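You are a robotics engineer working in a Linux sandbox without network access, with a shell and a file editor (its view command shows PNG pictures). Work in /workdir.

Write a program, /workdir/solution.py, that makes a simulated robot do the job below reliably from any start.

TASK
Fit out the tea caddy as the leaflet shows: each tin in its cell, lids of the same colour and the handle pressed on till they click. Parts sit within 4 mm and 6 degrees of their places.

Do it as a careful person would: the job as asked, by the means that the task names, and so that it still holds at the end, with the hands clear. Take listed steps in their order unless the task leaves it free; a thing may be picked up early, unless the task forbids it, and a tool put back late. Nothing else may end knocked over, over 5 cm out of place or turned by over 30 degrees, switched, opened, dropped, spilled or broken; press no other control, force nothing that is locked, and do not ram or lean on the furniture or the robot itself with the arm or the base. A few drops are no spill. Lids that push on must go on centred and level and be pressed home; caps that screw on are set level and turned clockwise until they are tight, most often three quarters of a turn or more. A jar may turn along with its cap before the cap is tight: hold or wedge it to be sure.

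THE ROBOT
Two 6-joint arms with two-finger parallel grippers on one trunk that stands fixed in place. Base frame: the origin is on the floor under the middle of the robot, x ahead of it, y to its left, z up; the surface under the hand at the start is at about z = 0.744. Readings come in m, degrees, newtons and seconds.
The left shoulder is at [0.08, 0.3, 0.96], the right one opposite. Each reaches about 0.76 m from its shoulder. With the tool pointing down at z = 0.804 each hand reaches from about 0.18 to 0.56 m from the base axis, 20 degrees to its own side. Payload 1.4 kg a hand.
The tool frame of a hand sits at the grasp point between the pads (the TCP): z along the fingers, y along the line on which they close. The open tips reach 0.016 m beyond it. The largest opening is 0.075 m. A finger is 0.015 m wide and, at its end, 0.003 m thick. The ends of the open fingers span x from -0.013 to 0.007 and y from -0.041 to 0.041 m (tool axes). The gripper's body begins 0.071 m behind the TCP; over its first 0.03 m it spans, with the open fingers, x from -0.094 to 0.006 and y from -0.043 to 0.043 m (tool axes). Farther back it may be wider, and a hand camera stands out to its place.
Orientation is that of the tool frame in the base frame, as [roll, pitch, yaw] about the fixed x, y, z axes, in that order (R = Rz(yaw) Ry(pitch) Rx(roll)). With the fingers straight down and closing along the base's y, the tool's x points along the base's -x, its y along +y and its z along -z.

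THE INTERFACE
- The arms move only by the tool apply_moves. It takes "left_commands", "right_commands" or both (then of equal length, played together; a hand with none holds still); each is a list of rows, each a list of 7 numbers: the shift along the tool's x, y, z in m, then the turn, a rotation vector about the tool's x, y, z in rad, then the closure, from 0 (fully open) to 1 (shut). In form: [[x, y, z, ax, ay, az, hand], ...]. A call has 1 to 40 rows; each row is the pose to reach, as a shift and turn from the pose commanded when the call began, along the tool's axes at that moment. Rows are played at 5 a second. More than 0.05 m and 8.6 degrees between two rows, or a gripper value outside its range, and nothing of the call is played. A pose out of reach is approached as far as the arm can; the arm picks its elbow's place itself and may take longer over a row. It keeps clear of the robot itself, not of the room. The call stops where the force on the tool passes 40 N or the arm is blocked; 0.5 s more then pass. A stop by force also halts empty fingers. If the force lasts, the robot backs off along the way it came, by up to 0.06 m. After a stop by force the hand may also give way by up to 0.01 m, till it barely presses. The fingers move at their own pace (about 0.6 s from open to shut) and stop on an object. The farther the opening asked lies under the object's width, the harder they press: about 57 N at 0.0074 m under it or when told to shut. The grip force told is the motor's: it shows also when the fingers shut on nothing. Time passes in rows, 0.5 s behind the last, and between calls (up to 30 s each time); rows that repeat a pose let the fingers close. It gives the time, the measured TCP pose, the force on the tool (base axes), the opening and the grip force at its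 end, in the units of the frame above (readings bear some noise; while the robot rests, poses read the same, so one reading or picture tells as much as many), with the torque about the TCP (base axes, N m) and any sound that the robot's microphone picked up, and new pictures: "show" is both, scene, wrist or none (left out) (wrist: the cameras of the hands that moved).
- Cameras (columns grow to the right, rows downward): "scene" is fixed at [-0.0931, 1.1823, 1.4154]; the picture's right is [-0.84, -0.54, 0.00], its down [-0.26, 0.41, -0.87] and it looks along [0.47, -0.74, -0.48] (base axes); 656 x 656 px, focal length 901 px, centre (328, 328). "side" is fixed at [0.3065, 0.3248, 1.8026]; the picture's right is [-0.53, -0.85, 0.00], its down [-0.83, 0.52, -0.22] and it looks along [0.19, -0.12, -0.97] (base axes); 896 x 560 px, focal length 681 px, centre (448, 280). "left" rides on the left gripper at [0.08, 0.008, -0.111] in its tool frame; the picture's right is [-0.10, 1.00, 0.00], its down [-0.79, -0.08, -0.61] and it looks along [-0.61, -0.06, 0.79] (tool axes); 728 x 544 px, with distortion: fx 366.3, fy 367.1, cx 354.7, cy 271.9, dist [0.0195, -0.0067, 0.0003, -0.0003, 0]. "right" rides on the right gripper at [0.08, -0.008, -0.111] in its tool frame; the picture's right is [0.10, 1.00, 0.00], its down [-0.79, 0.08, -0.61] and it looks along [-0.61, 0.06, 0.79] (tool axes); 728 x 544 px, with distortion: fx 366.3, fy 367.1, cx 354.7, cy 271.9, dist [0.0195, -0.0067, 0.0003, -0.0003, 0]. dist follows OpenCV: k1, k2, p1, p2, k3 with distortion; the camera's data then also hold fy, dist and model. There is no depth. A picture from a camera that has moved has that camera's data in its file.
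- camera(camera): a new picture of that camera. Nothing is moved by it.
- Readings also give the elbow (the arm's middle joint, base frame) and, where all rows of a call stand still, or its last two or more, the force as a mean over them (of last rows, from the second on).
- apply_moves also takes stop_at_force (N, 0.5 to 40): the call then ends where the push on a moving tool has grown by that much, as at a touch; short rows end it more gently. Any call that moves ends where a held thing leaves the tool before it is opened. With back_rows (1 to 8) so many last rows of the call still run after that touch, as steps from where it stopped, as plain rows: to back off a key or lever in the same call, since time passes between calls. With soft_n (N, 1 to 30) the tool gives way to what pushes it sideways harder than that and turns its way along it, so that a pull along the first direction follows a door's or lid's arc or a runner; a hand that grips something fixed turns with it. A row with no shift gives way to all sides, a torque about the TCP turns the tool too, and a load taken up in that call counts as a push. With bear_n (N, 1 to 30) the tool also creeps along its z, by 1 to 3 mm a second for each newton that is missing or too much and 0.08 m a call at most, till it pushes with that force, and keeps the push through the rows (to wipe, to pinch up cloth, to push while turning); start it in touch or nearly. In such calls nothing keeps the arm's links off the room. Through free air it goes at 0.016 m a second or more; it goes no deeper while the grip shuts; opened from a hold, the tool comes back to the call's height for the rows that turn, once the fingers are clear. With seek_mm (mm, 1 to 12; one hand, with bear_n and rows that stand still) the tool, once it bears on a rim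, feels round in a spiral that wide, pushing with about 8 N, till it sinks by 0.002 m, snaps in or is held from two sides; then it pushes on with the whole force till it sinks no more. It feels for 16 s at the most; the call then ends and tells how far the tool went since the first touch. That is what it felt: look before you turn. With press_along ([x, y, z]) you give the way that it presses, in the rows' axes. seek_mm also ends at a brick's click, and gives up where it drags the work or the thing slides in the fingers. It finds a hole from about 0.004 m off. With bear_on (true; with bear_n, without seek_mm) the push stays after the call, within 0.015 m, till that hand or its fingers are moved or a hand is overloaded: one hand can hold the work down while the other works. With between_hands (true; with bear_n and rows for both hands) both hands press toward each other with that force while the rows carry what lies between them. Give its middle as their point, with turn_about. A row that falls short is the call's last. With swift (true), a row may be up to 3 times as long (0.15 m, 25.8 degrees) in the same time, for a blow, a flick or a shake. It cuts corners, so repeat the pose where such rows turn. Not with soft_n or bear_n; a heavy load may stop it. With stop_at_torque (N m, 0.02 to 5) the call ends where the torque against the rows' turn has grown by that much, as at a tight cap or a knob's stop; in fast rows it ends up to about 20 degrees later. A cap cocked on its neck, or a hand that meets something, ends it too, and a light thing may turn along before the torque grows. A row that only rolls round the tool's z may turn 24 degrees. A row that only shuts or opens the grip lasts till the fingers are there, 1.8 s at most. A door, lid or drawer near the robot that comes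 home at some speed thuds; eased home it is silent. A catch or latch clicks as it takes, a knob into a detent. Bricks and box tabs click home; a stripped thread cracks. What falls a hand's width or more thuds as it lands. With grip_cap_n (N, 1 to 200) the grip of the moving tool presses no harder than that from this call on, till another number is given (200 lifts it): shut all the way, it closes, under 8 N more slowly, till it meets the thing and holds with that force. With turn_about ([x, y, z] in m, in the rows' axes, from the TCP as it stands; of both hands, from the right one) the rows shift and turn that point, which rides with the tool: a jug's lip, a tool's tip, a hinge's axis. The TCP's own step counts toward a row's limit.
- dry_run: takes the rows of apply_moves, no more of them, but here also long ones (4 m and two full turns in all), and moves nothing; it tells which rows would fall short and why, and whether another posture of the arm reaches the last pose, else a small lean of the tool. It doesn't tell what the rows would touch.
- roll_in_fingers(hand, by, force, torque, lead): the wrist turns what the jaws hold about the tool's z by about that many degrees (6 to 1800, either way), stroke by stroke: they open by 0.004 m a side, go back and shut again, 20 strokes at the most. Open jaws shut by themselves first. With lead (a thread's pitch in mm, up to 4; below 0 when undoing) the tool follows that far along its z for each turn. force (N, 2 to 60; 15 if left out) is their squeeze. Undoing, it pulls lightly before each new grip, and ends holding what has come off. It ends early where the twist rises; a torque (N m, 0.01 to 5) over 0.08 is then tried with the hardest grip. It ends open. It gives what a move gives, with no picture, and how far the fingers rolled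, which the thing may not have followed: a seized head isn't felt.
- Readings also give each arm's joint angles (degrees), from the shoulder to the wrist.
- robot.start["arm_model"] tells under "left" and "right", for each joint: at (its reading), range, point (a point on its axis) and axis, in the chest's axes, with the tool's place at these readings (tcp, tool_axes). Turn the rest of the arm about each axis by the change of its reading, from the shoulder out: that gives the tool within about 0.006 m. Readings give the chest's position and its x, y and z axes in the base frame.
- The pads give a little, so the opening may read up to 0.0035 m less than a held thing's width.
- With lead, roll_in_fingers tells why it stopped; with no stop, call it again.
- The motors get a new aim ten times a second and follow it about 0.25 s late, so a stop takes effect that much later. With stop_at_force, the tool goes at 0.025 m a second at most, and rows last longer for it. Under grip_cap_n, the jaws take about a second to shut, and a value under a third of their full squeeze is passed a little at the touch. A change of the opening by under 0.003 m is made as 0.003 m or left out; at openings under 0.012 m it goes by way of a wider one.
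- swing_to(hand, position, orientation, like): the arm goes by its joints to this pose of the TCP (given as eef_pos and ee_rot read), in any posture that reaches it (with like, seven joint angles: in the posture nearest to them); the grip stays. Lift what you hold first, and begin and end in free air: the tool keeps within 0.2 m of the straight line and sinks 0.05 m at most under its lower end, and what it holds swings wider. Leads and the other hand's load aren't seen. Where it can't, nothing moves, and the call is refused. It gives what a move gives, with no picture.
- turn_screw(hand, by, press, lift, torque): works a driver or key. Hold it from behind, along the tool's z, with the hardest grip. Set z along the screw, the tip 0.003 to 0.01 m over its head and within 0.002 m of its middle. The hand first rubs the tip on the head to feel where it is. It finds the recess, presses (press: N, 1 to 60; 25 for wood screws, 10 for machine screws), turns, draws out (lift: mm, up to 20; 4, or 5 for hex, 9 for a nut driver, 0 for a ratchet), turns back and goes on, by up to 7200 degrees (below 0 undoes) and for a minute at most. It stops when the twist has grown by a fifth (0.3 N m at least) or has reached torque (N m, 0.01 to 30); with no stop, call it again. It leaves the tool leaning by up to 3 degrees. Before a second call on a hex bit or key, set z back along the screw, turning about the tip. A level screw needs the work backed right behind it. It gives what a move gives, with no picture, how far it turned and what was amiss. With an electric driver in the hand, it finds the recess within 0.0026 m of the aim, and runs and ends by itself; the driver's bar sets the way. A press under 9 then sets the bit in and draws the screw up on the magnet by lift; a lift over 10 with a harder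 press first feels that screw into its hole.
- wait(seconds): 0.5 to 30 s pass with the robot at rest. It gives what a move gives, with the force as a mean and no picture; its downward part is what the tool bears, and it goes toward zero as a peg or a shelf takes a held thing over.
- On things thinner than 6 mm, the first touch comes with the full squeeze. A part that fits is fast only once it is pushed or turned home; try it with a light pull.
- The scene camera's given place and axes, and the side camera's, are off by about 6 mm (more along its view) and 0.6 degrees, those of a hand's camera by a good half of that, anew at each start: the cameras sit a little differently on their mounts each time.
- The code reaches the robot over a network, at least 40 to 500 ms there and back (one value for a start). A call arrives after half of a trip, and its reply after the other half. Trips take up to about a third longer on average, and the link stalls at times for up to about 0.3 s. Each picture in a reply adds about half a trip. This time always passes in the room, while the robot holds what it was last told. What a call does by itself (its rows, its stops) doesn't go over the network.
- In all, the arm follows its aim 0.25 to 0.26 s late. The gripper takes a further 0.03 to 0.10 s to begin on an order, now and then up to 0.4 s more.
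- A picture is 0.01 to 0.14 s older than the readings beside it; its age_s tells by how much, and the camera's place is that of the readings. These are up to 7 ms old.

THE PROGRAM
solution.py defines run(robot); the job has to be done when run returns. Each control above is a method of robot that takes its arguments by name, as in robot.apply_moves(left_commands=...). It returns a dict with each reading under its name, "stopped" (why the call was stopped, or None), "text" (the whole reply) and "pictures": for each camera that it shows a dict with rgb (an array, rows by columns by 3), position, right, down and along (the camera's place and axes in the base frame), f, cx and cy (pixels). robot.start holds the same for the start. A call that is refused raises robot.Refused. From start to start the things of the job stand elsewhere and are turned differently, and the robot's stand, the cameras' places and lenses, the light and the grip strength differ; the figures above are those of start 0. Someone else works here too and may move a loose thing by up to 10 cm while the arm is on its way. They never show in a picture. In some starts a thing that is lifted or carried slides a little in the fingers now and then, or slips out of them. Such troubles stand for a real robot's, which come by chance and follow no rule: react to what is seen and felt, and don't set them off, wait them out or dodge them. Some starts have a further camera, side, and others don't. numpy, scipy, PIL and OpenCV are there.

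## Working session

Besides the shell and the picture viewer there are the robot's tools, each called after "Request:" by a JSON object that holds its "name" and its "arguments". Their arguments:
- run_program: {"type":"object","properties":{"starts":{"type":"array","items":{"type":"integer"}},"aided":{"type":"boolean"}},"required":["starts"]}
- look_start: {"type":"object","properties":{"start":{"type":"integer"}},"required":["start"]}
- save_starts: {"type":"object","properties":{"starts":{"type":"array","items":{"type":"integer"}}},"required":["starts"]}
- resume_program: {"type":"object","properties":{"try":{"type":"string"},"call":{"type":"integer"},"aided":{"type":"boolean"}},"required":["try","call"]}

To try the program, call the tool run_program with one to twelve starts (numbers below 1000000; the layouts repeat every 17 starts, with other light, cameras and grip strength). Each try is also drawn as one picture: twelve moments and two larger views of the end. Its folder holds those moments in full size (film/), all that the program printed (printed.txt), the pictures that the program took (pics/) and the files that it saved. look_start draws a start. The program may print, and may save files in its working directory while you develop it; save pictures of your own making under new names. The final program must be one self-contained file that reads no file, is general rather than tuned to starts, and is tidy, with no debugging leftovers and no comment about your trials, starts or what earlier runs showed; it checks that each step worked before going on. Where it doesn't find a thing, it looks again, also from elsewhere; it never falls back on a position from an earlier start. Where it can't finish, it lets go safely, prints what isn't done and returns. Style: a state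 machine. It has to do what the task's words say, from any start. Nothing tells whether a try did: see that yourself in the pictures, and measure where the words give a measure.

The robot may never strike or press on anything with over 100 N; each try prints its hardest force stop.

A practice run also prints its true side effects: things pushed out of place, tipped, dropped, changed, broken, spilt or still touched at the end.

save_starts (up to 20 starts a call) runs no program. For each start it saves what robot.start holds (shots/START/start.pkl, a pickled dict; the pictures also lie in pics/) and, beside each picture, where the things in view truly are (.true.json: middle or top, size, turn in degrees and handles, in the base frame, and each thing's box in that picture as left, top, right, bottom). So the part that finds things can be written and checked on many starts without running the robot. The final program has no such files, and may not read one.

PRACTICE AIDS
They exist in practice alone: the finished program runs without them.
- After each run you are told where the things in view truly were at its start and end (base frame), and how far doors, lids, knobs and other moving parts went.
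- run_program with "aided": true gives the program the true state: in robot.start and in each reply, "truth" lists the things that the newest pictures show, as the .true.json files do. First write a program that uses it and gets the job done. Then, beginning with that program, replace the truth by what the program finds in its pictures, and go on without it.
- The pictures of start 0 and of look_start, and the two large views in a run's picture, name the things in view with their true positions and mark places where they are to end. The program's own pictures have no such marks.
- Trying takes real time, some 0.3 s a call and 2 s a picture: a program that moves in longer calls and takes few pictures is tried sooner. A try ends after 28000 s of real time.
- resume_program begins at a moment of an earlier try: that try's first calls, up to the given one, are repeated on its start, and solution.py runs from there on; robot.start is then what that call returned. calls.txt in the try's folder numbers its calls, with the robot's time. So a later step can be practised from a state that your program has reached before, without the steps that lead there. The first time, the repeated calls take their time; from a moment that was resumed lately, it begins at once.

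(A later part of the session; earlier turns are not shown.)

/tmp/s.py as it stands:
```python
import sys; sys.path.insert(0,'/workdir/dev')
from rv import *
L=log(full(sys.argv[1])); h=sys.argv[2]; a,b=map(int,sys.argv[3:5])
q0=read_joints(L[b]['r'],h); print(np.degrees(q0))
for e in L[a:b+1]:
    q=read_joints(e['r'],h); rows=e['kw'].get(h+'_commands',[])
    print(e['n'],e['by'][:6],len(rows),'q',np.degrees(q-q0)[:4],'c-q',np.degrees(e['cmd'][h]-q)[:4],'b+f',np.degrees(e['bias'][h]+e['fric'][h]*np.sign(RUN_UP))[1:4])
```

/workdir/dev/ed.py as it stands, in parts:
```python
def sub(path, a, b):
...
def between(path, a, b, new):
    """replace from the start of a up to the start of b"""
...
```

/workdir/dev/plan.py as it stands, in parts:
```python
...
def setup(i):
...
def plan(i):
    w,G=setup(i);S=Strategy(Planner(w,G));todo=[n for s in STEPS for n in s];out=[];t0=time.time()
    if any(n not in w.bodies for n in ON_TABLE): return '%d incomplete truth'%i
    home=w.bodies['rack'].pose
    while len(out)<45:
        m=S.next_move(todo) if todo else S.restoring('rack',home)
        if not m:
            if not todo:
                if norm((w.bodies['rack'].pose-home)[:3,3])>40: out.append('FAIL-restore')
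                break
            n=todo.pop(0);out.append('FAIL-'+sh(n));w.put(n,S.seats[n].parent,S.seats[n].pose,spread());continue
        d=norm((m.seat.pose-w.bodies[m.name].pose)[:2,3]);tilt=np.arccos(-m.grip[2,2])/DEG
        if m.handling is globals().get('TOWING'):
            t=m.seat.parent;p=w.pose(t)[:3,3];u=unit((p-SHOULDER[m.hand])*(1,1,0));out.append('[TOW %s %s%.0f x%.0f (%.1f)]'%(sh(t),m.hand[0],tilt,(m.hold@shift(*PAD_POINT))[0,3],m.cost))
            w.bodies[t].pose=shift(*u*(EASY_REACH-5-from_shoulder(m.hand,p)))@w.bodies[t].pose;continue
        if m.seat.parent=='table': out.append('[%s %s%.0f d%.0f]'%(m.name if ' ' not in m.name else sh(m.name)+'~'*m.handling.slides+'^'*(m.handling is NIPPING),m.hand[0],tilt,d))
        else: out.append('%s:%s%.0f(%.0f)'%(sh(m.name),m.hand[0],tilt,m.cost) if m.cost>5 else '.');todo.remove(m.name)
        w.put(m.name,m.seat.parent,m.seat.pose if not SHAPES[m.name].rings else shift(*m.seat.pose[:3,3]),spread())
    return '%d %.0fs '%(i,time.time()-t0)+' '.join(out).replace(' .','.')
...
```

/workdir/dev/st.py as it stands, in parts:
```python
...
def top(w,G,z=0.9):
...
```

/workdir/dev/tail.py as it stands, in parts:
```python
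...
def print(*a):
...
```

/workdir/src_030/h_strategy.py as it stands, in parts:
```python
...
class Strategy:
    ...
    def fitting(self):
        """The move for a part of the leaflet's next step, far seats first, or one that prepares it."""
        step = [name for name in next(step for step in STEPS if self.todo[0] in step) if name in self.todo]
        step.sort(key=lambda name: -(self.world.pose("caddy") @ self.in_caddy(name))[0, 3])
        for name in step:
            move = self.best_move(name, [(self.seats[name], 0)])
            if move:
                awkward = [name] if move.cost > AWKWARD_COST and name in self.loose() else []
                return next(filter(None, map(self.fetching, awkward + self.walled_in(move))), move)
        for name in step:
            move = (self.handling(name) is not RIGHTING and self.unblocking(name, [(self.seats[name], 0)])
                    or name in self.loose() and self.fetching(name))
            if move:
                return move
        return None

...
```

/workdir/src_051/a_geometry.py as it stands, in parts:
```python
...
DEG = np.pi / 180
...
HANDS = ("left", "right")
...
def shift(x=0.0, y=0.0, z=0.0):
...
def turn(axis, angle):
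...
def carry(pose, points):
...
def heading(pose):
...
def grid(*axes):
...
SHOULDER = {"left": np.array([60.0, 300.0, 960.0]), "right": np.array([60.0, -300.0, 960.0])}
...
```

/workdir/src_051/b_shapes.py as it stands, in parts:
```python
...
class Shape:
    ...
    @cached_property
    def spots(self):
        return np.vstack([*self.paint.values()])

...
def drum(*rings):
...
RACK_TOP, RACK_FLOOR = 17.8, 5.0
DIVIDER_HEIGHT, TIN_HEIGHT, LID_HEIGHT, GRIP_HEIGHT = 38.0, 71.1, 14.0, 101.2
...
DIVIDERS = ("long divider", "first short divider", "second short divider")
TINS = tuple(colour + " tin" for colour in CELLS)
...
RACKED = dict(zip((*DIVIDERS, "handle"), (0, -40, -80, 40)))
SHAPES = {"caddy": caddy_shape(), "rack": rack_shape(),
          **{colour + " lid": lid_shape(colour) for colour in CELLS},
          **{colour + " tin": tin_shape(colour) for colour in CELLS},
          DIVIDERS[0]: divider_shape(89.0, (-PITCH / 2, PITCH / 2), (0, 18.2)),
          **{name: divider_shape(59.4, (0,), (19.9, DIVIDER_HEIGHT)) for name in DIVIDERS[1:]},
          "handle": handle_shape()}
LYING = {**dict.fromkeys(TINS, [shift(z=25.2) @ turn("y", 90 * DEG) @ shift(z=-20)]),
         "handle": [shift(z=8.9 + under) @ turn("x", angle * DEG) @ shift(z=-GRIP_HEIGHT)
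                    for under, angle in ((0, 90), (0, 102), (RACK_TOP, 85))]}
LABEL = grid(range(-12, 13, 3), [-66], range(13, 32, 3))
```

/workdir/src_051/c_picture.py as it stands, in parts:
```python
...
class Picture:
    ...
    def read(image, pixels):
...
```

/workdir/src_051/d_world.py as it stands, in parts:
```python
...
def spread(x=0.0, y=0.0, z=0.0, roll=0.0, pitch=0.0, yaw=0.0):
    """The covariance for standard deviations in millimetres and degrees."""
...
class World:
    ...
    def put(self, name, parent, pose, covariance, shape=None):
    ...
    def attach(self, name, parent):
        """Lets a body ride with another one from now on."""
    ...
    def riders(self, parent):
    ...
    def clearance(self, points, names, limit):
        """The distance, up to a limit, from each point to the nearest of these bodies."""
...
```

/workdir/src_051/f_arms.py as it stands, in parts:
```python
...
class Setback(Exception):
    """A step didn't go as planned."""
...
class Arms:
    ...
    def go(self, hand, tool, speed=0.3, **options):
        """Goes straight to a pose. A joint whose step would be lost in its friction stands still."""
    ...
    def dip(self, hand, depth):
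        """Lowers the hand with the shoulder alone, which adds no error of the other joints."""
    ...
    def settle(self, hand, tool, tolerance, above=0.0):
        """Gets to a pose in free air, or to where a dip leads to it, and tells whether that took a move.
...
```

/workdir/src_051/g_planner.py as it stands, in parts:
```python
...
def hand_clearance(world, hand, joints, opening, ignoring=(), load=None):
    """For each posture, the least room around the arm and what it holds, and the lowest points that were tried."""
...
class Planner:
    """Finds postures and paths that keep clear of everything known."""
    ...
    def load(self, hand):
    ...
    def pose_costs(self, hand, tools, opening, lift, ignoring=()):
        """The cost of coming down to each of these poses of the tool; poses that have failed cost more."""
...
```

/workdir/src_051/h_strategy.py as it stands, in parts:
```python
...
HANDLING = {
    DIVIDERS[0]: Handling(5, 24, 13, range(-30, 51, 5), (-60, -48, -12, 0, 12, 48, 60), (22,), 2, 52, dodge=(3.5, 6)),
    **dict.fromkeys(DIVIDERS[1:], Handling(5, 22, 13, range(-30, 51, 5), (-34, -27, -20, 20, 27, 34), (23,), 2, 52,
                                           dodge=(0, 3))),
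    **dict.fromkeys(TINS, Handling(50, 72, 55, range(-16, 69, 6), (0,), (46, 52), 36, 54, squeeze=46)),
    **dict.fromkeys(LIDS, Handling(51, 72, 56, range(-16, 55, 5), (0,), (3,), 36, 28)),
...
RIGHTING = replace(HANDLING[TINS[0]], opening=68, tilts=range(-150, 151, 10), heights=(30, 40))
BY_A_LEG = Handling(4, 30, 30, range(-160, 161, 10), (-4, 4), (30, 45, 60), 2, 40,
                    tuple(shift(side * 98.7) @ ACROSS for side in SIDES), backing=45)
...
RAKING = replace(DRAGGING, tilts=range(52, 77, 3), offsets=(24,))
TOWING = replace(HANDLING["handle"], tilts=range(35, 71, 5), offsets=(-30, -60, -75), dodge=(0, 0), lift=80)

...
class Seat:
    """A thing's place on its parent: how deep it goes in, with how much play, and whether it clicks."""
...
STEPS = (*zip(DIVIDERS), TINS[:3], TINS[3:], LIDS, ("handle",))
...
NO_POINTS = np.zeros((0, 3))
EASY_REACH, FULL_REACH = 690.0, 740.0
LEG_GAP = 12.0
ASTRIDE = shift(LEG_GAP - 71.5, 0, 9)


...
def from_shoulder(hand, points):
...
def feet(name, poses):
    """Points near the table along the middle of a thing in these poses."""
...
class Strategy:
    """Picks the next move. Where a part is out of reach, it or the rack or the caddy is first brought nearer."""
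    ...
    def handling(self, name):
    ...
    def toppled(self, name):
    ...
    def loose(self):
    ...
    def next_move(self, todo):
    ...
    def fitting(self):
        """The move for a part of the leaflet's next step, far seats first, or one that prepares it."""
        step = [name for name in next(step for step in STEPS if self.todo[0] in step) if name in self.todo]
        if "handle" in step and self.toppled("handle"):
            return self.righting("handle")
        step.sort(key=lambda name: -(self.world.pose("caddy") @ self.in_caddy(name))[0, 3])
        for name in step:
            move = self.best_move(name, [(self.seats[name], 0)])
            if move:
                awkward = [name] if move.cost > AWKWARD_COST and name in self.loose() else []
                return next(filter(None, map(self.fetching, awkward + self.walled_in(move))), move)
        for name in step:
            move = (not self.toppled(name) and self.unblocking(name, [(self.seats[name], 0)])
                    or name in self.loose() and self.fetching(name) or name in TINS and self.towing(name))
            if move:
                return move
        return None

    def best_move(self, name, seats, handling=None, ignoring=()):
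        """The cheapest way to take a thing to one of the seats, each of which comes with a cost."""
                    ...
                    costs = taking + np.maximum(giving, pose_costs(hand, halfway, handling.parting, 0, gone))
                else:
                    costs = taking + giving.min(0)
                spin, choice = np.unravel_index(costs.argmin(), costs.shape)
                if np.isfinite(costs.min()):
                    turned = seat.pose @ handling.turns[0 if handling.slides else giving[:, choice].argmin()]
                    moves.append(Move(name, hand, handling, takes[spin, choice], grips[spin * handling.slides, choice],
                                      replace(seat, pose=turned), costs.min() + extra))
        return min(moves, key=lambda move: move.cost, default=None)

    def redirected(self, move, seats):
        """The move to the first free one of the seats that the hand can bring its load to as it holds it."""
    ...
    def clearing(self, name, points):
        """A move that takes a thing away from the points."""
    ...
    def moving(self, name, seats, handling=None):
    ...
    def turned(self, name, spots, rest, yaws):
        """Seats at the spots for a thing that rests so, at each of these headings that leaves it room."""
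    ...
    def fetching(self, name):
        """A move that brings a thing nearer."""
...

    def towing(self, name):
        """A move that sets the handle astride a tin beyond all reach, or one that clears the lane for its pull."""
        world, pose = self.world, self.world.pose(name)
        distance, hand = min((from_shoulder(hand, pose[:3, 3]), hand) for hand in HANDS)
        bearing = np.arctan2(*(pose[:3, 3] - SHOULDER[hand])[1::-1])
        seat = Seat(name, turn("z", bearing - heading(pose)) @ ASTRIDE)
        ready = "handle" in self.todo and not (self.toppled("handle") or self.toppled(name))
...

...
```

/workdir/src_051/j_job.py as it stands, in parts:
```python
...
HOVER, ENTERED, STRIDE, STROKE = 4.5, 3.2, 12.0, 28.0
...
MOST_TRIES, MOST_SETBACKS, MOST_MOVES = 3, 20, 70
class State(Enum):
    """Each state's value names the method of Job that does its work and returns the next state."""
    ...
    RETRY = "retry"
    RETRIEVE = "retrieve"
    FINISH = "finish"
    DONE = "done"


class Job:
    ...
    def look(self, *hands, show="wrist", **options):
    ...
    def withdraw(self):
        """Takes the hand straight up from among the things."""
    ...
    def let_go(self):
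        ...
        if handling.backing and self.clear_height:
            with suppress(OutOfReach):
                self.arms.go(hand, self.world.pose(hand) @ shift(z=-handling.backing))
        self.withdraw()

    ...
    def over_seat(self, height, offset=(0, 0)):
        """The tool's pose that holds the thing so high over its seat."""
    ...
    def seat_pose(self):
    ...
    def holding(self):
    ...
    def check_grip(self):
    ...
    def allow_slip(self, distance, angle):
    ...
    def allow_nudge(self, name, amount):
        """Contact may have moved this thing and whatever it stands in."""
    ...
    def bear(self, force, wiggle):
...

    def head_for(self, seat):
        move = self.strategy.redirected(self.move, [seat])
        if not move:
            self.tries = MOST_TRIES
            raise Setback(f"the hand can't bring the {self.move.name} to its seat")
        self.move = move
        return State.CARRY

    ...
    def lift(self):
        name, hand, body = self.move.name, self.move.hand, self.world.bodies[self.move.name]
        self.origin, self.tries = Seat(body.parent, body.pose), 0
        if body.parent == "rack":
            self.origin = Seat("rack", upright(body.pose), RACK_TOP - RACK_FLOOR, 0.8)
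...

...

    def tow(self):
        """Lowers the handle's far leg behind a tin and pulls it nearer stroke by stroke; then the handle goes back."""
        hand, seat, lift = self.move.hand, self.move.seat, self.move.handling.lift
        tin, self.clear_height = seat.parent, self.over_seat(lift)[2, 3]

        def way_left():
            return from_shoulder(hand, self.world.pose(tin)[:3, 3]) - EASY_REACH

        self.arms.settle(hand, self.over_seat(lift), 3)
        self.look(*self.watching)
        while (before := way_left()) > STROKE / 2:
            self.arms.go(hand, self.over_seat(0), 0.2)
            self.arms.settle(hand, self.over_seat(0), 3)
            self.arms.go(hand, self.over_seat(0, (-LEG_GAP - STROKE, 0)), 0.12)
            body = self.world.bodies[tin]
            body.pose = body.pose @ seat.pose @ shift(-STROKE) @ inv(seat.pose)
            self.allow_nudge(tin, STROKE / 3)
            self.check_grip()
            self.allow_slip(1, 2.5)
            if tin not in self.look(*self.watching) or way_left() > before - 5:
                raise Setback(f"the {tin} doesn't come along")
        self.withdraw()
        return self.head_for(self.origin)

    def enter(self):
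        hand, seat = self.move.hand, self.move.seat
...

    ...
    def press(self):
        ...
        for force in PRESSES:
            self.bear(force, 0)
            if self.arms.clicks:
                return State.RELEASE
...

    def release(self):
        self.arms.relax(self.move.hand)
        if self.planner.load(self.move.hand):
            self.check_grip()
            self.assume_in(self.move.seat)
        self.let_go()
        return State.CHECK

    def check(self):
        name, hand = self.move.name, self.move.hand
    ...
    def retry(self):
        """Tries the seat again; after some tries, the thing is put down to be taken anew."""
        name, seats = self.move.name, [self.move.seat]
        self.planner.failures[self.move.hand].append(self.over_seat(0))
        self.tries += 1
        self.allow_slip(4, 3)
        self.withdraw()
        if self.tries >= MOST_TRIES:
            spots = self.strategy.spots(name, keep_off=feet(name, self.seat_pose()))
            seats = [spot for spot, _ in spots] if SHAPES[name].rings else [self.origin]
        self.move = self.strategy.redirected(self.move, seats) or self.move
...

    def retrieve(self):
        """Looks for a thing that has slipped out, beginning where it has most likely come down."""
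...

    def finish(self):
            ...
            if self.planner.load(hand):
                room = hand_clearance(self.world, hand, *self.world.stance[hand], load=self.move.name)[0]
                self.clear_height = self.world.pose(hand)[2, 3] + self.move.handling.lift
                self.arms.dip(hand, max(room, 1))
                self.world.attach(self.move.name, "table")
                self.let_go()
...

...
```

```bash
cd /workdir/dev; export OMP_NUM_THREADS=1; cat topple.py | head -40; python - <<'E'
import sys; sys.path.insert(0,'.')
from plan import *
w,G=setup(1032);P=Planner(w,G);n='blue tin'
for d in (540,580,620,660,700,740):
    row=[]
    for yaw in range(0,181,22):
        pose=w.pose('table')@shift(SHOULDER['left'][0]+d,SHOULDER['left'][1])@turn('z',yaw*DEG)@shift(-15)@LYING[n][0]
        c=P.pose_costs('left',pose@RIGHTING.grips,68,54,list(SHAPES))
        row.append('%5.1f'%c.min())
    print(d,*row)
E
```

```text
"""toppled tins at random places along logged carries: does the strategy find a way?"""
import sys,time,re,glob; sys.path.insert(0,'/workdir/dev')
from st import *
def sh(n): return ''.join(x[:1] if i==0 else x[0].upper() for i,x in enumerate(n.split())) if ' ' in n else n
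def cases():
    out=[]
    for d in sorted(glob.glob('/workdir/runs/04[4-8]_*')):
        for l in open(d+'/log.txt') if glob.glob(d+'/map.pkl') else []:
            m=re.match(r'\[(\d+) .*== MOVE (\w+ tin) (\w+) -> caddy',l)
            if m: out.append((d.split('/')[-1].replace('_start','_').lstrip('0'),int(m[1]),m[2]))
    rng=np.random.default_rng(1); return [out[k]+(i,) for i,k in enumerate(rng.permutation(len(out)))]
def trial(c,show=False):
    run,n,name,seed=c;rng=np.random.default_rng(seed);t0=time.time()
    k=next(k for k in range(n+1,n+9) if 'world' in log(full(run))[k])
    w,G,P,S=state(run,k)
    if w.bodies[name].parent!='table' or run in('29_100','29_103'): return None
    w.take_stance({h:(REST[h],8) for h in HANDS})
    we,_=rebuild(next(e for e in log(full(run))[::-1] if 'world' in e)['world'])
    t=next((t for t in TINS[::2] if we.bodies[t].parent=='caddy'),None)
    if not t: return None
    if norm((we.bodies[t].pose-S.seats[t].pose)[:3,3])>20: S.seats=leaflet(-1)
    a,b=w.pose(name)[:2,3],(w.pose('caddy')@S.in_caddy(name))[:2,3]
    others=[o for o in w.riders('table') if o!=name]
    for _ in range(500):
        p=a+rng.uniform(0,0.7)*(b-a)+rng.normal(size=2)*30
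        pose=shift(*p)@turn('z',rng.uniform(0,6.28))@LYING[name][0]
        pts=carry(w.pose('table')@pose,[(0,0,z) for z in (10,35,60)]);pts[:,2]-=20
        if w.clearance(pts,others,40).min()>25: break
    w.put(name,'table',pose,spread())
    if show: cv2.imwrite('/workdir/v/a.png',top(w,G))
    todo=[x for s in STEPS for x in s if w.bodies[x].parent in('table','rack')];out=[];S.arranged=True
    while name in todo and len(out)<10:
        m=S.next_move(todo)
        if not m: break
        out.append('%s%s:%s(%.0f)'%(sh(m.name),'' if m.seat.parent!='table' else '~' if lean(m.seat.pose)>1 else '_',m.hand[0],m.cost))
        if m.seat.parent!='table': todo.remove(m.name)
        w.put(m.name,m.seat.parent,m.seat.pose,spread())
    h=min(HANDS,key=lambda h:norm(p-SHOULDER[h][:2]));v=p-SHOULDER[h][:2]
    return '%s %d %s@%d %s d%.0f a%.0f %.0fs: %s'%('FAIL' if name in todo else 'ok',seed,run,n,sh(name),norm(v),np.arccos(unit(v)@pose[:2,2])/DEG,time.time()-t0,' '.join(out))
if __name__=='__main__':
540   0.0   0.0   0.0   0.0   0.1   0.0   0.0   0.0   0.0
580   0.0   0.0   0.0   0.1   0.5   0.1   0.0   0.0   0.0
620   0.0   0.0   0.0   0.9   4.4   0.9   0.1   0.0   0.0
660   0.0   0.0   0.2   inf   inf   4.8   0.3   0.0   0.0
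700   3.9   1.1   2.7   inf   inf   inf   3.8   1.0   0.5
740   inf   inf   inf   inf   inf   inf   inf   inf   inf
```

```bash
cd /workdir/dev; export OMP_NUM_THREADS=1; python - <<'E'
from ed import *
sub(B,'''         "handle": [shift(z=8.9 + under) @ turn("x", angle * DEG) @ shift(z=-GRIP_HEIGHT)
                    for under, angle in ((0, 90), (0, 102), (RACK_TOP, 85))]}''',
'''         "handle": [shift(z=height) @ turn("x", angle * DEG) @ shift(z=-GRIP_HEIGHT) for height, angle
                    in ((8.9, 90), (8.9, 102), (8.9 + RACK_TOP, 85), (6.4, 180), (6.4 + RACK_TOP, 180))]}''')
sub(H,'''EASY_REACH, FULL_REACH = 690.0, 740.0
LEG_GAP = 12.0
ASTRIDE = shift(LEG_GAP - 71.5, 0, 9)
''','''STANDING_REACH, LYING_REACH = 690.0, 590.0
LEG_GAP = 12.0
''')
between(H,'    def towing(self, name):','    def spots(self','''    def middle(self, name):
        return carry(self.world.pose(name), [SHAPES[name].middle])[0]

    def way_left(self, name, hand):
        """How much nearer a tin has to come for the hand to take it with ease."""
        return from_shoulder(hand, self.middle(name)) - (LYING_REACH if self.toppled(name) else STANDING_REACH)

    def astride(self, name, hand):
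        """The seat at which the handle points away from the hand's shoulder, with its far leg just behind a tin."""
        middle = self.middle(name)
        frame = (inv(self.world.pose(name)) @ shift(*middle[:2]) @ self.world.pose("table")
                 @ turn("z", np.arctan2(*(middle - SHOULDER[hand])[1::-1])))
        back = carry(inv(frame), np.vstack(SHAPES[name].solids))[:, 0].max()
        return Seat(name, frame @ shift(back + LEG_GAP - 96.7, 0, 27 if self.toppled(name) else 9))

    def towing(self, name):
        """A move that sets the handle astride a tin beyond all reach, or one that prepares for that.

        The lane for the pull is cleared, and the handle is stood where the towing hand can take it.
        """
        world, table = self.world, self.world.pose("table")
        way, hand = min((self.way_left(name, hand), hand) for hand in HANDS)
        seat = self.astride(name, hand)
        goal = world.pose(name) @ seat.pose

        def grip_costs(pose, ignoring):
            return self.planner.pose_costs(hand, pose @ TOWING.grips, TOWING.opening, TOWING.lift, ignoring).min(0)

        giving = grip_costs(goal, SHAPES)
        if (way < 40 or np.isinf(giving).all() or "handle" not in self.todo or self.toppled("handle")
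                or len(self.visited["handle"]) > 4):
            return None
        lane = carry(goal, grid(np.arange(-way - 135, 60, 10), (-25, 0, 25), [0]))
        lane[norm(lane - self.middle(name), axis=1) < way + 30, 2] = table[2, 3] + 9
        for other in world.riders("table"):
            if other not in (name, "handle") and world.clearance(lane, [other], 20).min() < 8:
                return self.clearing(other, lane)
        move = self.moving("handle", [(seat, 0)], TOWING)
        if move:
            return move
        stands = self.turned("handle", self.spots("handle", count=60), np.eye(4), range(0, 180, 15))
        stands = [(stand, cost + (grip_costs(table @ stand.pose, ["handle"]) + giving).min()) for stand, cost in stands]
        return self.moving("handle", sorted(stands, key=lambda stand: stand[1]))

''')
between(J,'    def tow(self):','    def enter(self):','''    def tow(self):
        """Lowers the handle's far leg behind a tin and pulls it nearer stroke by stroke; then the handle goes back."""
        hand, tin, lift = self.move.hand, self.move.seat.parent, self.move.handling.lift
        self.clear_height = self.over_seat(lift)[2, 3]
        self.arms.settle(hand, self.over_seat(lift), 3)
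        self.look(*self.watching)
        while (before := self.strategy.way_left(tin, hand)) > STROKE / 2:
            self.arms.go(hand, self.over_seat(0), 0.2)
            self.arms.settle(hand, self.over_seat(0), 3)
            self.arms.go(hand, self.over_seat(0, (-LEG_GAP - STROKE, 0)), 0.12)
            body, expected = self.world.bodies[tin], self.seat_pose() @ shift(-STROKE)
            body.pose = inv(self.world.pose("table")) @ expected @ inv(self.move.seat.pose)
            self.allow_nudge(tin, STROKE / 3)
            self.check_grip()
            self.allow_slip(1, 2.5)
            if tin not in self.look(*self.watching, wanted=[tin]) or self.strategy.way_left(tin, hand) > before - 5:
                raise Setback(f"the {tin} doesn't come along")
            self.move.seat = self.strategy.astride(tin, hand)
            if abs((inv(expected) @ self.seat_pose())[1, 3]) > 20:
                break
        self.withdraw()
        return self.head_for(*self.resting_places())

''')
between(J,'    def head_for(self, seat):','        if not move:','''    def resting_places(self):
        """Where the hand can put its load down: a racked part where it came from, or else on a free spot."""
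        name = self.move.name
        spots = [] if name in DIVIDERS else self.strategy.spots(name, keep_off=feet(name, self.seat_pose()))
        return [self.origin] * (name in RACKED) + [spot for spot, _ in spots]

    def head_for(self, *seats):
        move = self.strategy.redirected(self.move, seats)
''')
sub(J,'''            self.tries = MOST_TRIES
            raise Setback(f"the hand''','''            self.tries = max(self.tries, MOST_TRIES)
            raise Setback(f"the hand''')
sub(J,'''                self.tries = MOST_TRIES
''','''                self.tries = max(self.tries, MOST_TRIES)
''')
between(J,'        name, seats = self.move.name, [self.move.seat]','        return State.CARRY','''        self.planner.failures[self.move.hand].append(self.over_seat(0))
        self.tries += 1
        self.allow_slip(4, 3)
        self.withdraw()
        seats = [self.move.seat] if self.tries < MOST_TRIES else self.resting_places()
        self.move = self.strategy.redirected(self.move, seats) or self.move
''')
sub(J,'''            self.bear(force, 0)
            if self.arms.clicks:''','''            with suppress(OutOfReach):
                self.bear(force, 0)
            if self.arms.clicks:''')
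sub(J,'''        if self.planner.load(self.move.hand):
            return State.RETRY if self.holding() else State.RETRIEVE
''','''        if self.planner.load(self.move.hand):
            if not self.holding():
                return State.RETRIEVE
            if self.move.seat.clicks and self.arms.clicks:
                return State.RELEASE
            return State.RETRY if self.tries < 2 * MOST_TRIES else State.SET_DOWN
''')
sub(J,'''        self.origin, self.tries = Seat(body.parent, body.pose), 0
''','''        self.origin, self.tries, self.arms.clicks = Seat(body.parent, body.pose), 0, 0
''')
sub(J,'''    RETRIEVE = "retrieve"
''','''    SET_DOWN = "set_down"
    RETRIEVE = "retrieve"
''')
sub(J,'''    def retrieve(self):''','''    def set_down(self):
        """Lowers a load that has nowhere to go onto whatever is below it."""
        hand = self.move.hand
        room = hand_clearance(self.world, hand, *self.world.stance[hand], load=self.move.name)[0]
        self.clear_height = self.world.pose(hand)[2, 3] + self.move.handling.lift
        with suppress(Setback):
            self.arms.dip(hand, max(room, 1))
        return State.RETRIEVE

    def retrieve(self):''')
between(J,'''                room = hand_clearance(self.world, hand, *self.world.stance[hand], load=self.move.name)[0]
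                self.clear''','''                self.world.attach(self.move.name, "table")''','''                self.set_down()
''')
s=open('plan.py').read()
s=s.replace("t=m.seat.parent;p=w.pose(t)[:3,3];","t=m.seat.parent;p=S.middle(t);").replace("(EASY_REACH-5-from_shoulder(m.hand,p))","(-5-S.way_left(t,m.hand))")
open('plan.py','w').write(s)
E
grep -n "EASY_REACH\|FULL_REACH\|ASTRIDE" ../src/*.py *.py | head; grep -n "def clearance" -A14 ../src/d_world.py; python plan.py 1032 165
```

```text
solution_049.py:1532:EASY_REACH, FULL_REACH = 690.0, 740.0
solution_049.py:1534:ASTRIDE = shift(LEG_GAP - 71.5, 0, 9)
solution_049.py:1762:        seat = Seat(name, turn("z", bearing - heading(pose)) @ ASTRIDE)
solution_049.py:1764:        if (distance < FULL_REACH or not ready or len(self.visited["handle"]) > 3
solution_049.py:1767:        lane = carry(pose @ seat.pose, grid(np.arange(EASY_REACH - distance - 135, 60, 10), (-25, 0, 25), [0]))
solution_049.py:2295:            return from_shoulder(hand, self.world.pose(tin)[:3, 3]) - EASY_REACH
solution_051.py:1532:EASY_REACH, FULL_REACH = 690.0, 740.0
solution_051.py:1534:ASTRIDE = shift(LEG_GAP - 71.5, 0, 9)
solution_051.py:1766:        seat = Seat(name, turn("z", bearing - heading(pose)) @ ASTRIDE)
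solution_051.py:1768:        if (distance < FULL_REACH or not ready or len(self.visited["handle"]) > 3
166:    def clearance(self, points, names, limit):
167-        """The distance, up to a limit, from each point to the nearest of these bodies."""
168-        gaps, limit = np.zeros(points.shape[:-1]) + limit, np.reshape(limit, (-1, 1))
169-        for name in names:
170-            shape, pose = self.bodies[name].shape, self.pose(name)
171-            corners = carry(pose, box(*zip(shape.low, shape.high)))
172-            near = ((points > corners.min(0) - limit) & (points < corners.max(0) + limit)).all(-1)
173-            if near.any():
174-                gaps[near] = np.minimum(gaps[near], shape.distance(carry(inv(pose), points[near])))
175-        return gaps
176-
177-    def in_sight(self, picture, points, ignoring=None):
178-        """Which points lie in the picture with no body or arm before them."""
179-        camera = self.pose(picture.camera)
180-        eye, seen = camera[:3, 3], picture.shows(carry(inv(camera), points))
1032 32s [gL r19 d181] [yL l1 d128] [caddy l30 d197] [bL r29 d231] [oL r39 d171] [rack r50 d230]........ FAIL-bT.... oL:l29(5).. [rack r50 d230]
165 33s [gL l24 d361] [yL l1 d128] [caddy l30 d171] [bL r34 d241] [oL r39 d172] [rack r45 d210]........ FAIL-bT.... bL:r34(6) [oL~ l52 d120].. [rack r45 d200]
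```

```bash
cd /workdir/dev; export OMP_NUM_THREADS=1; cat > upto.py <<'E'
"""state of the offline plan at its first failure"""
import sys; sys.path.insert(0,'/workdir/dev')
from plan import *
from st import top
def upto(i):
    f='/tmp/upto%d.pkl'%i
    w,G=setup(i);S=Strategy(Planner(w,G));todo=[n for s in STEPS for n in s]
    if os.path.exists(f):
        b,todo=pickle.load(open(f,'rb'))
        for n,(p,T) in b.items(): w.put(n,p,T,spread())
        S.todo=todo;S.arranged=True;return w,G,S
    while todo:
        m=S.next_move(todo)
        if not m or m.handling is TOWING: break
        if m.seat.parent!='table': todo.remove(m.name)
        w.put(m.name,m.seat.parent,m.seat.pose if not SHAPES[m.name].rings else shift(*m.seat.pose[:3,3]),spread())
    pickle.dump(({n:(b.parent,b.pose) for n,b in w.bodies.items() if n in SHAPES},todo),open(f,'wb'));return w,G,S
E
python - <<'E'
from upto import *
ims=[]
for i in (1032,165):
    w,G,S=upto(i);n='blue tin';h='left';seat=S.astride(n,h);goal=w.pose(n)@seat.pose;P=S.planner
    print(S.way_left(n,h),S.todo[:2]);print(P.pose_costs(h,goal@TOWING.grips,40,80,SHAPES).min(0).reshape(8,3).T.round(1))
    print(P.pose_costs(h,goal@TOWING.grips,40,80,['handle']).min(0).reshape(8,3).T.round(1))
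    sp=S.spots('handle',count=60);st=S.turned('handle',sp,np.eye(4),range(0,180,15));print(len(sp),len(st))
    im=top(w,G,.7)
    for s,c in sp: cv2.circle(im,(int((550-s.pose[1,3])*.7),int((900-s.pose[0,3])*.7)),3,(0,0,255),-1)
    ims.append(im)
cv2.imwrite('/workdir/v/a.png',np.hstack(ims))
E
```

```text
80.81255827859991 ['blue tin', 'green lid']
[[inf inf inf inf 0.3 0.  0.  0. ]
 [inf inf inf 0.1 0.  0.  0.  0. ]
 [inf inf 0.3 0.  0.  0.  0.  0. ]]
[[inf inf inf inf 0.3 0.  0.  0. ]
 [inf inf inf 0.1 0.  0.  0.  0. ]
 [inf inf 0.3 0.  0.  0.  0.  0. ]]
44 384
80.81255827859991 ['blue tin', 'green lid']
[[inf inf inf inf 0.3 0.  0.  0. ]
 [inf inf inf 0.1 0.  0.  0.  0. ]
 [inf inf 0.2 0.  0.  0.  0.  0. ]]
[[inf inf inf inf 0.3 0.  0.  0. ]
 [inf inf inf 0.1 0.  0.  0.  0. ]
 [inf inf 0.2 0.  0.  0.  0.  0. ]]
25 186
```

View /workdir/v/a.png

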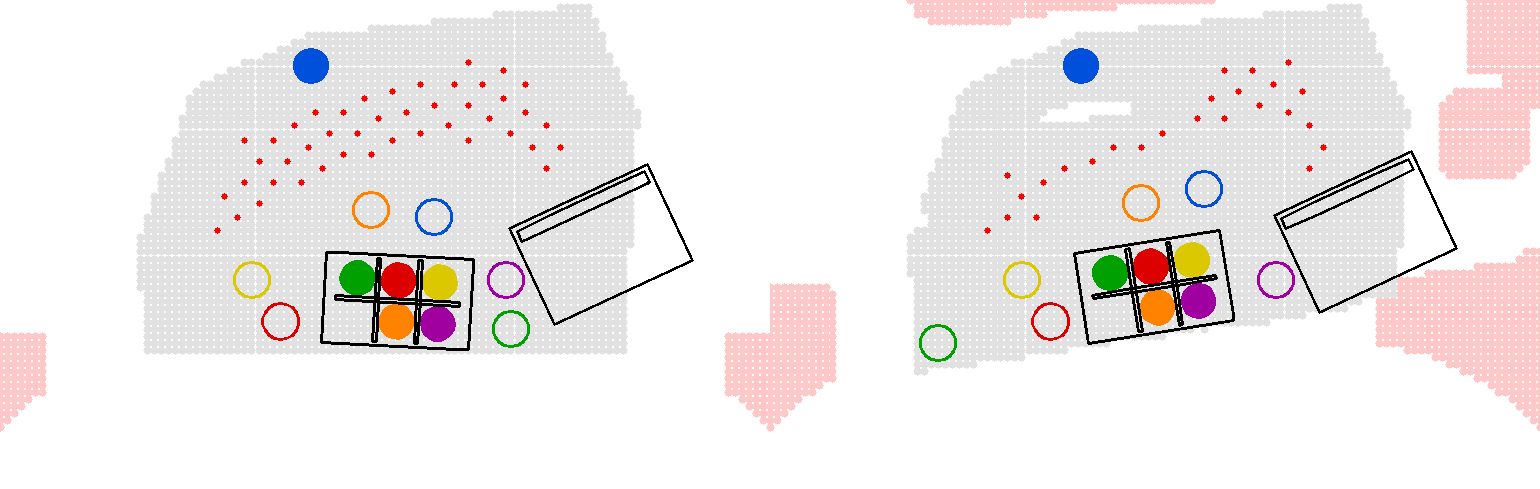

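```bash
cd /workdir/dev; export OMP_NUM_THREADS=1; python - <<'E'
from upto import *
for i in (1032,165):
    w,G,S=upto(i);n='blue tin';P=S.planner;T=w.pose('table')
    seat=S.astride(n,'right');print(S.way_left(n,'right'),P.pose_costs('right',w.pose(n)@seat.pose@replace(TOWING,offsets=(-75,-85,-92),tilts=range(55,81,5)).grips,40,80,SHAPES).min(0).reshape(-1,3).T.round(1))
    giv=P.pose_costs('left',w.pose(n)@S.astride(n,'left').pose@TOWING.grips,40,80,SHAPES).min(0)
    sp=S.spots('handle',count=60);st=S.turned('handle',sp,np.eye(4),range(0,180,15));ps=T@np.array([s.pose for s,_ in st])[:,None,None]
    def c(h,H,p=ps,extra=0): return (P.pose_costs(h,p@H.grips,H.opening,H.lift,['handle'])+extra).min((-1,-2))
    Hh=HANDLING['handle'];now=w.pose('handle')[None,None,None]
    print('now',[c(h,H,now).round(1) for h in HANDS for H in (Hh,BY_A_LEG)])
    R={'std':c('right',Hh),'leg':c('right',BY_A_LEG)};L={'tow':c('left',TOWING,extra=giv),'std':c('left',Hh),'leg':c('left',BY_A_LEG)}
    for a in R:
        for b in L:
            t=R[a]+L[b];k=t.argmin();print(a,b,np.isfinite(t).sum(),t.min().round(1),ps[k,0,0,:2,3].round(),round(heading(ps[k,0,0])/DEG))
E
```

```text
159.32443742070677 [[inf inf 0.2 0.  0.  0. ]
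 [inf 0.7 0.1 0.  0.  0. ]
 [inf 0.2 0.  0.  0.  0. ]]
now [array([inf]), array([inf]), array([0.1]), array([0.])]
std tow 0 inf [ 660. -230.] -65
std std 0 inf [ 660. -230.] -65
std leg 1 0.9 [700. -10.] 10
leg tow 38 0.1 [680.  20.] -65
leg std 14 0.2 [680.  60.] -5
leg leg 30 0.2 [710.  40.] 100
159.32443742070677 [[inf inf 0.2 0.  0.  0. ]
 [inf 0.6 0.1 0.  0.  0. ]
 [inf 0.2 0.  0.  0.  0. ]]
now [array([inf]), array([inf]), array([1.4]), array([0.])]
std tow 0 inf [590. 210.] -65
std std 0 inf [590. 210.] -65
std leg 0 inf [590. 210.] -65
leg tow 12 0.1 [690.  20.] -65
leg std 7 0.5 [590. 170.] -50
leg leg 10 0.4 [590. 170.] 85
```

```bash
cd /workdir/dev; export OMP_NUM_THREADS=1; python - <<'E'
from ed import *
sub(H,'''        return min(moves, key=lambda move: move.cost, default=None)
''','''        if not moves and name == "handle" and handling is not BY_A_LEG and seats and seats[0][0].parent == "table":
            return self.best_move(name, seats, BY_A_LEG, ignoring)
        return min(moves, key=lambda move: move.cost, default=None)
''')
E
python plan.py 1032 165; python - <<'E'
from upto import *
w,G,S=upto(1032);n='blue tin';P=S.planner
for d in (860,880,900,920,940,960):
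    w.put(n,'table',shift(SHOULDER['left'][0]+d,300),spread())
    print(d,*P.pose_costs('left',w.pose(n)@S.astride(n,'left').pose@replace(TOWING,offsets=(-75,-92),tilts=range(65,101,5)).grips,40,80,SHAPES).min(0).reshape(-1,2).T.round(1))
E
```

```text
1032 29s [gL r19 d181] [yL l1 d128] [caddy l30 d197] [bL r29 d231] [oL r39 d171] [rack r50 d230]........ FAIL-bT.... oL:l29(5).. [rack r50 d230]
165 30s [gL l24 d361] [yL l1 d128] [caddy l30 d171] [bL r34 d241] [oL r39 d172] [rack r45 d210]........ FAIL-bT.... bL:r34(6) [oL~ l52 d120].. [rack r45 d200]
860 [1.3 0.1 0.  0.  1.1 inf inf inf] [0.1 0.  0.  0.  1.1 inf inf inf]
880 [inf 4.6 0.3 0.1 1.1 inf inf inf] [2.8 0.2 0.  0.  1.1 inf inf inf]
900 [inf inf inf 1.4 1.5 inf inf inf] [inf inf 0.4 0.1 1.1 inf inf inf]
920 [inf inf inf inf inf inf inf inf] [inf inf inf 3.1 1.9 inf inf inf]
940 [inf inf inf inf inf inf inf inf] [inf inf inf inf inf inf inf inf]
960 [inf inf inf inf inf inf inf inf] [inf inf inf inf inf inf inf inf]
```

```bash
cd /workdir/dev; export OMP_NUM_THREADS=1; head -12 lib.py; python - <<'E'
from upto import *
w,G,S=upto(1032);n='blue tin';P=S.planner
bm=S.best_move
def spy(name,seats,handling=None,ignoring=()):
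    r=bm(name,seats,handling,ignoring);print(name,len(seats),seats and seats[0][1],handling and handling.width,len(ignoring),r and (r.hand,r.cost));return r
S.best_move=spy
print(S.towing(n) is None)
E
```

```text
import glob,sys,pickle,time
sys.path.insert(0,'/workdir/dev')
import util
from util import things,mont
for _f in sorted(glob.glob('/workdir/%s/[a-y]_*.py'%__import__('os').environ.get('SRC','src'))): exec(compile(open(_f).read(),_f,'exec'))
np.set_printoptions(precision=2,suppress=True,linewidth=200)
def stance_of(r): return {h:(read_joints(r,h),r[h+'_width']*1e3) for h in HANDS}
def load(path,tags=None):
    out=[];truth={}
    for k,(tag,qc,r) in enumerate(pickle.load(open(path+'/log.pkl','rb'))):
        for t in r.get('truth') or []: truth.setdefault((t['name'],) if 'short' not in t['name'] else (t['name'],tuple(np.round(t['centre'],2))),t)
        if tags and tag not in tags or 'left_width' not in r: continue
handle 1 0 18 0 None
handle 1 0 18 7 None
handle 384 1.9217543918083158 4 0 None
handle 384 1.9217543918083158 None 0 None
handle 384 1.9217543918083158 4 7 None
handle 384 1.9217543918083158 None 7 None
True
```

```bash
cd /workdir/dev; export OMP_NUM_THREADS=1; python - <<'E'
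from upto import *
w,G,S=upto(1032);n='blue tin';P=S.planner;T=w.pose('table')
H=replace(BY_A_LEG,heights=(30,45,60,75),tilts=range(-90,91,10))
def tab(p): 
    c=P.pose_costs('right',p@H.grips,H.opening,H.lift,[] if p is now else ['handle']).min(0).reshape(2,len(H.tilts),2,4)
    return c.min((0,2)).T.round(1)
now=w.pose('handle');print(list(H.tilts));print(tab(now));print(tab(T@shift(680,20)@turn('z',-65*DEG)))
sp=S.spots('handle',count=60);st=S.turned('handle',sp,np.eye(4),range(0,180,15));ps=T@np.array([s.pose for s,_ in st])[:,None,None]
TW=replace(TOWING,tilts=range(35,81,5))
giv=P.pose_costs('right',w.pose(n)@S.astride(n,'right').pose@TW.grips,40,80,SHAPES).min(0)
c=(P.pose_costs('right',ps@TW.grips,40,80,['handle'])+giv).min((-1,-2));print(np.isfinite(c).sum())
m=S.best_move('handle',sorted([(s,x+y) for (s,x),y in zip(st,c)],key=lambda a:a[1]));print(m.hand,m.cost,m.seat.pose[:2,3],heading(m.seat.pose)/DEG,m.handling.width)
E
```

```text
[-90, -80, -70, -60, -50, -40, -30, -20, -10, 0, 10, 20, 30, 40, 50, 60, 70, 80, 90]
[[inf inf inf inf inf inf inf inf inf inf inf inf inf inf inf inf inf inf inf]
 [inf inf inf inf inf inf inf inf inf inf inf inf inf inf inf inf inf inf inf]
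 [inf inf inf inf inf inf inf inf inf inf inf inf inf inf inf inf inf inf inf]
 [inf inf inf inf inf inf inf inf inf inf inf inf inf inf inf inf inf inf inf]]
[[inf inf inf inf inf inf inf inf inf inf inf inf inf inf inf 2.1 inf inf inf]
 [inf inf inf inf inf inf inf inf inf inf inf inf inf inf inf 0.1 inf inf inf]
 [inf inf inf inf inf inf inf inf inf inf inf inf inf inf inf 0.  0.8 inf inf]
 [inf inf inf inf inf inf inf inf inf inf inf inf inf inf inf 0.1 0.1 inf inf]]
122
right 6.137802978835734 [ 720. -230.] 10.000000000000004 18
```

```bash
cd /workdir/dev; export OMP_NUM_THREADS=1; python - <<'E'
from ed import *
sub(H,'''        if not moves and name == "handle" and handling is not BY_A_LEG and seats and seats[0][0].parent == "table":
            return self.best_move(name, seats, BY_A_LEG, ignoring)
''','')
sub(H,'tilts=range(35, 71, 5), offsets=(-30, -60, -75)','tilts=range(35, 81, 5), offsets=(-30, -60, -75)')
sub(H,'''                    or name in self.loose() and self.fetching(name) or name in TINS and self.towing(name))
''','''                    or name in self.loose() and self.fetching(name))
            for hand in sorted(HANDS, key=lambda hand: from_shoulder(hand, self.middle(name))):
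                move = move or name in TINS and self.towing(name, hand)
''')
between(H,'    def way_left(self, name, hand):','    def astride','''    def way_left(self, name, place):
        """How much nearer than this place a tin has to be for a hand to take it with ease."""
        return min(from_shoulder(hand, place) for hand in HANDS) - (LYING_REACH if self.toppled(name) else EASY_REACH)

''')
sub(H,'STANDING_REACH, LYING_REACH','EASY_REACH, LYING_REACH')
between(H,'    def towing(self, name):','        move = self.moving("handle", [(seat, 0)], TOWING)','''    def towing(self, name, hand):
        """A move that sets the handle astride a tin beyond all reach, or one that prepares for that.

        The lane for the pull is cleared, and the handle is stood where the towing hand can take it.
        """
        world, table, seat = self.world, self.world.pose("table"), self.astride(name, hand)
        goal, middle = world.pose(name) @ seat.pose, self.middle(name)

        def grip_costs(pose, ignoring):
            return self.planner.pose_costs(hand, pose @ TOWING.grips, TOWING.opening, TOWING.lift, ignoring).min(0)

        giving = grip_costs(goal, SHAPES)
        if (self.way_left(name, middle) < 40 or np.isinf(giving).all() or "handle" not in self.todo
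                or self.toppled("handle") or len(self.visited["handle"]) > 4):
            return None
        moving = np.vstack([(*middle[:2], table[2, 3]) + drum((25, 9)), carry(goal, grid((-111, -97), (-8, 8), [0]))])
        pulls = np.outer(range(0, 300, 10), -goal[:3, 0])
        lane = np.vstack([moving + pull for pull in pulls if self.way_left(name, middle + pull) > 0])
        for other in world.riders("table"):
            if other not in (name, "handle") and world.clearance(lane, [other], 20).min() < 8:
                return self.clearing(other, lane)
''')
between(J,'        while (before := self.strategy.way_left','            self.arms.go(hand, self.over_seat(0), 0.2)\n            self.arms.settle(hand, self.over_seat(0), 3)','''        while (before := way_left()) > STROKE / 2:
''')
sub(J,'''        self.clear_height = self.over_seat(lift)[2, 3]
''','''        self.clear_height = self.over_seat(lift)[2, 3]

        def way_left():
            return self.strategy.way_left(tin, self.strategy.middle(tin))

''')
sub(J,"or self.strategy.way_left(tin, hand) > before - 5","or way_left() > before - 5")
s=open('plan.py').read()
s=s.replace("w.bodies[t].pose=shift(*u*(-5-S.way_left(t,m.hand)))@w.bodies[t].pose;continue","w.bodies[t].pose=shift(*-u*next(k for k in range(400) if S.way_left(t,p-u*k)<5))@w.bodies[t].pose;continue")
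open('plan.py','w').write(s)
E
python plan.py 1032 165 253
```

```text
1032 36s [gL r19 d181] [yL l1 d128] [caddy l30 d197] [bL r29 d231] [oL r39 d171] [rack r50 d230]........ [oL l29 d132] [oL l19 d110] [handle r50 d651] [TOW bT l50 x-60 (4.1)] [handle r50 d187].... bL:r24(5)... [rack r50 d230]
165 30s [gL l24 d361] [yL l1 d128] [caddy l30 d171] [bL r34 d241] [oL r39 d172] [rack r45 d210]........ FAIL-bT.... bL:r34(6) [oL~ l52 d120].. [rack r45 d200]
253 35s [bT r10 d210] [caddy r20 d224]..... [TOW gT r65 x-30 (4.2)].... bL:r14(7)......
```

Request:
{"name": "save_starts", "arguments": {"starts": [400,401,402,403,404,405,406,407,408,409,410,411,412,413,414,415,416,417,418,419]}}

```text
shots/400: start.pkl, pics/000_scene.true.json, pics/000_right.true.json, pics/000_left.true.json, pics/000_side.true.json
shots/401: start.pkl, pics/000_scene.true.json, pics/000_right.true.json, pics/000_left.true.json, pics/000_side.true.json
shots/402: start.pkl, pics/000_scene.true.json, pics/000_right.true.json, pics/000_left.true.json, pics/000_side.true.json
shots/403: start.pkl, pics/000_scene.true.json, pics/000_right.true.json, pics/000_left.true.json, pics/000_side.true.json
shots/404: start.pkl, pics/000_scene.true.json, pics/000_right.true.json, pics/000_left.true.json, pics/000_side.true.json
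shots/405: start.pkl, pics/000_scene.true.json, pics/000_right.true.json, pics/000_left.true.json, pics/000_side.true.json
shots/406: start.pkl, pics/000_scene.true.json, pics/000_right.true.json, pics/000_left.true.json, pics/000_side.true.json
shots/407: start.pkl, pics/000_scene.true.json, pics/000_right.true.json, pics/000_left.true.json, pics/000_side.true.json
shots/408: start.pkl, pics/000_scene.true.json, pics/000_right.true.json, pics/000_left.true.json, pics/000_side.true.json
shots/409: start.pkl, pics/000_scene.true.json, pics/000_right.true.json, pics/000_left.true.json, pics/000_side.true.json
shots/410: start.pkl, pics/000_scene.true.json, pics/000_right.true.json, pics/000_left.true.json, pics/000_side.true.json
shots/411: start.pkl, pics/000_scene.true.json, pics/000_right.true.json, pics/000_left.true.json, pics/000_side.true.json
shots/412: start.pkl, pics/000_scene.true.json, pics/000_right.true.json, pics/000_left.true.json, pics/000_side.true.json
shots/413: start.pkl, pics/000_scene.true.json, pics/000_right.true.json, pics/000_left.true.json, pics/000_side.true.json
shots/414: start.pkl, pics/000_scene.true.json, pics/000_right.true.json, pics/000_left.true.json, pics/000_side.true.json
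shots/415: start.pkl, pics/000_scene.true.json, pics/000_right.true.json, pics/000_left.true.json, pics/000_side.true.json
shots/416: start.pkl, pics/000_scene.true.json, pics/000_right.true.json, pics/000_left.true.json, pics/000_side.true.json
shots/417: start.pkl, pics/000_scene.true.json, pics/000_right.true.json, pics/000_left.true.json, pics/000_side.true.json
shots/418: start.pkl, pics/000_scene.true.json, pics/000_right.true.json, pics/000_left.true.json, pics/000_side.true.json
shots/419: start.pkl, pics/000_scene.true.json, pics/000_right.true.json, pics/000_left.true.json, pics/000_side.true.json
```

Request:
{"name": "save_starts", "arguments": {"starts": [420,421,422,423,424,425,426,427,428,429,430,431,432,433,434,435,436,437,438,439]}}

```text
shots/420: start.pkl, pics/000_scene.true.json, pics/000_right.true.json, pics/000_left.true.json, pics/000_side.true.json
shots/421: start.pkl, pics/000_scene.true.json, pics/000_right.true.json, pics/000_left.true.json, pics/000_side.true.json
shots/422: start.pkl, pics/000_scene.true.json, pics/000_right.true.json, pics/000_left.true.json, pics/000_side.true.json
shots/423: start.pkl, pics/000_scene.true.json, pics/000_right.true.json, pics/000_left.true.json, pics/000_side.true.json
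shots/424: start.pkl, pics/000_scene.true.json, pics/000_right.true.json, pics/000_left.true.json, pics/000_side.true.json
shots/425: start.pkl, pics/000_scene.true.json, pics/000_right.true.json, pics/000_left.true.json, pics/000_side.true.json
shots/426: start.pkl, pics/000_scene.true.json, pics/000_right.true.json, pics/000_left.true.json, pics/000_side.true.json
shots/427: start.pkl, pics/000_scene.true.json, pics/000_right.true.json, pics/000_left.true.json, pics/000_side.true.json
shots/428: start.pkl, pics/000_scene.true.json, pics/000_right.true.json, pics/000_left.true.json, pics/000_side.true.json
shots/429: start.pkl, pics/000_scene.true.json, pics/000_right.true.json, pics/000_left.true.json, pics/000_side.true.json
shots/430: start.pkl, pics/000_scene.true.json, pics/000_right.true.json, pics/000_left.true.json, pics/000_side.true.json
shots/431: start.pkl, pics/000_scene.true.json, pics/000_right.true.json, pics/000_left.true.json, pics/000_side.true.json
shots/432: start.pkl, pics/000_scene.true.json, pics/000_right.true.json, pics/000_left.true.json, pics/000_side.true.json
shots/433: start.pkl, pics/000_scene.true.json, pics/000_right.true.json, pics/000_left.true.json, pics/000_side.true.json
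shots/434: start.pkl, pics/000_scene.true.json, pics/000_right.true.json, pics/000_left.true.json, pics/000_side.true.json
shots/435: start.pkl, pics/000_scene.true.json, pics/000_right.true.json, pics/000_left.true.json, pics/000_side.true.json
shots/436: start.pkl, pics/000_scene.true.json, pics/000_right.true.json, pics/000_left.true.json, pics/000_side.true.json
shots/437: start.pkl, pics/000_scene.true.json, pics/000_right.true.json, pics/000_left.true.json, pics/000_side.true.json
shots/438: start.pkl, pics/000_scene.true.json, pics/000_right.true.json, pics/000_left.true.json, pics/000_side.true.json
shots/439: start.pkl, pics/000_scene.true.json, pics/000_right.true.json, pics/000_left.true.json, pics/000_side.true.json
```

Request:
{"name": "save_starts", "arguments": {"starts": [440,441,442,443,444,445,446,447,448,449,450,451,452,453,454,455,456,457,458,459]}}

```text
shots/440: start.pkl, pics/000_scene.true.json, pics/000_right.true.json, pics/000_left.true.json, pics/000_side.true.json
shots/441: start.pkl, pics/000_scene.true.json, pics/000_right.true.json, pics/000_left.true.json, pics/000_side.true.json
shots/442: start.pkl, pics/000_scene.true.json, pics/000_right.true.json, pics/000_left.true.json, pics/000_side.true.json
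shots/443: start.pkl, pics/000_scene.true.json, pics/000_right.true.json, pics/000_left.true.json, pics/000_side.true.json
shots/444: start.pkl, pics/000_scene.true.json, pics/000_right.true.json, pics/000_left.true.json, pics/000_side.true.json
shots/445: start.pkl, pics/000_scene.true.json, pics/000_right.true.json, pics/000_left.true.json, pics/000_side.true.json
shots/446: start.pkl, pics/000_scene.true.json, pics/000_right.true.json, pics/000_left.true.json, pics/000_side.true.json
shots/447: start.pkl, pics/000_scene.true.json, pics/000_right.true.json, pics/000_left.true.json, pics/000_side.true.json
shots/448: start.pkl, pics/000_scene.true.json, pics/000_right.true.json, pics/000_left.true.json, pics/000_side.true.json
shots/449: start.pkl, pics/000_scene.true.json, pics/000_right.true.json, pics/000_left.true.json, pics/000_side.true.json
shots/450: start.pkl, pics/000_scene.true.json, pics/000_right.true.json, pics/000_left.true.json, pics/000_side.true.json
shots/451: start.pkl, pics/000_scene.true.json, pics/000_right.true.json, pics/000_left.true.json, pics/000_side.true.json
shots/452: start.pkl, pics/000_scene.true.json, pics/000_right.true.json, pics/000_left.true.json, pics/000_side.true.json
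shots/453: start.pkl, pics/000_scene.true.json, pics/000_right.true.json, pics/000_left.true.json, pics/000_side.true.json
shots/454: start.pkl, pics/000_scene.true.json, pics/000_right.true.json, pics/000_left.true.json, pics/000_side.true.json
shots/455: start.pkl, pics/000_scene.true.json, pics/000_right.true.json, pics/000_left.true.json, pics/000_side.true.json
shots/456: start.pkl, pics/000_scene.true.json, pics/000_right.true.json, pics/000_left.true.json, pics/000_side.true.json
shots/457: start.pkl, pics/000_scene.true.json, pics/000_right.true.json, pics/000_left.true.json, pics/000_side.true.json
shots/458: start.pkl, pics/000_scene.true.json, pics/000_right.true.json, pics/000_left.true.json, pics/000_side.true.json
shots/459: start.pkl, pics/000_scene.true.json, pics/000_right.true.json, pics/000_left.true.json, pics/000_side.true.json
```

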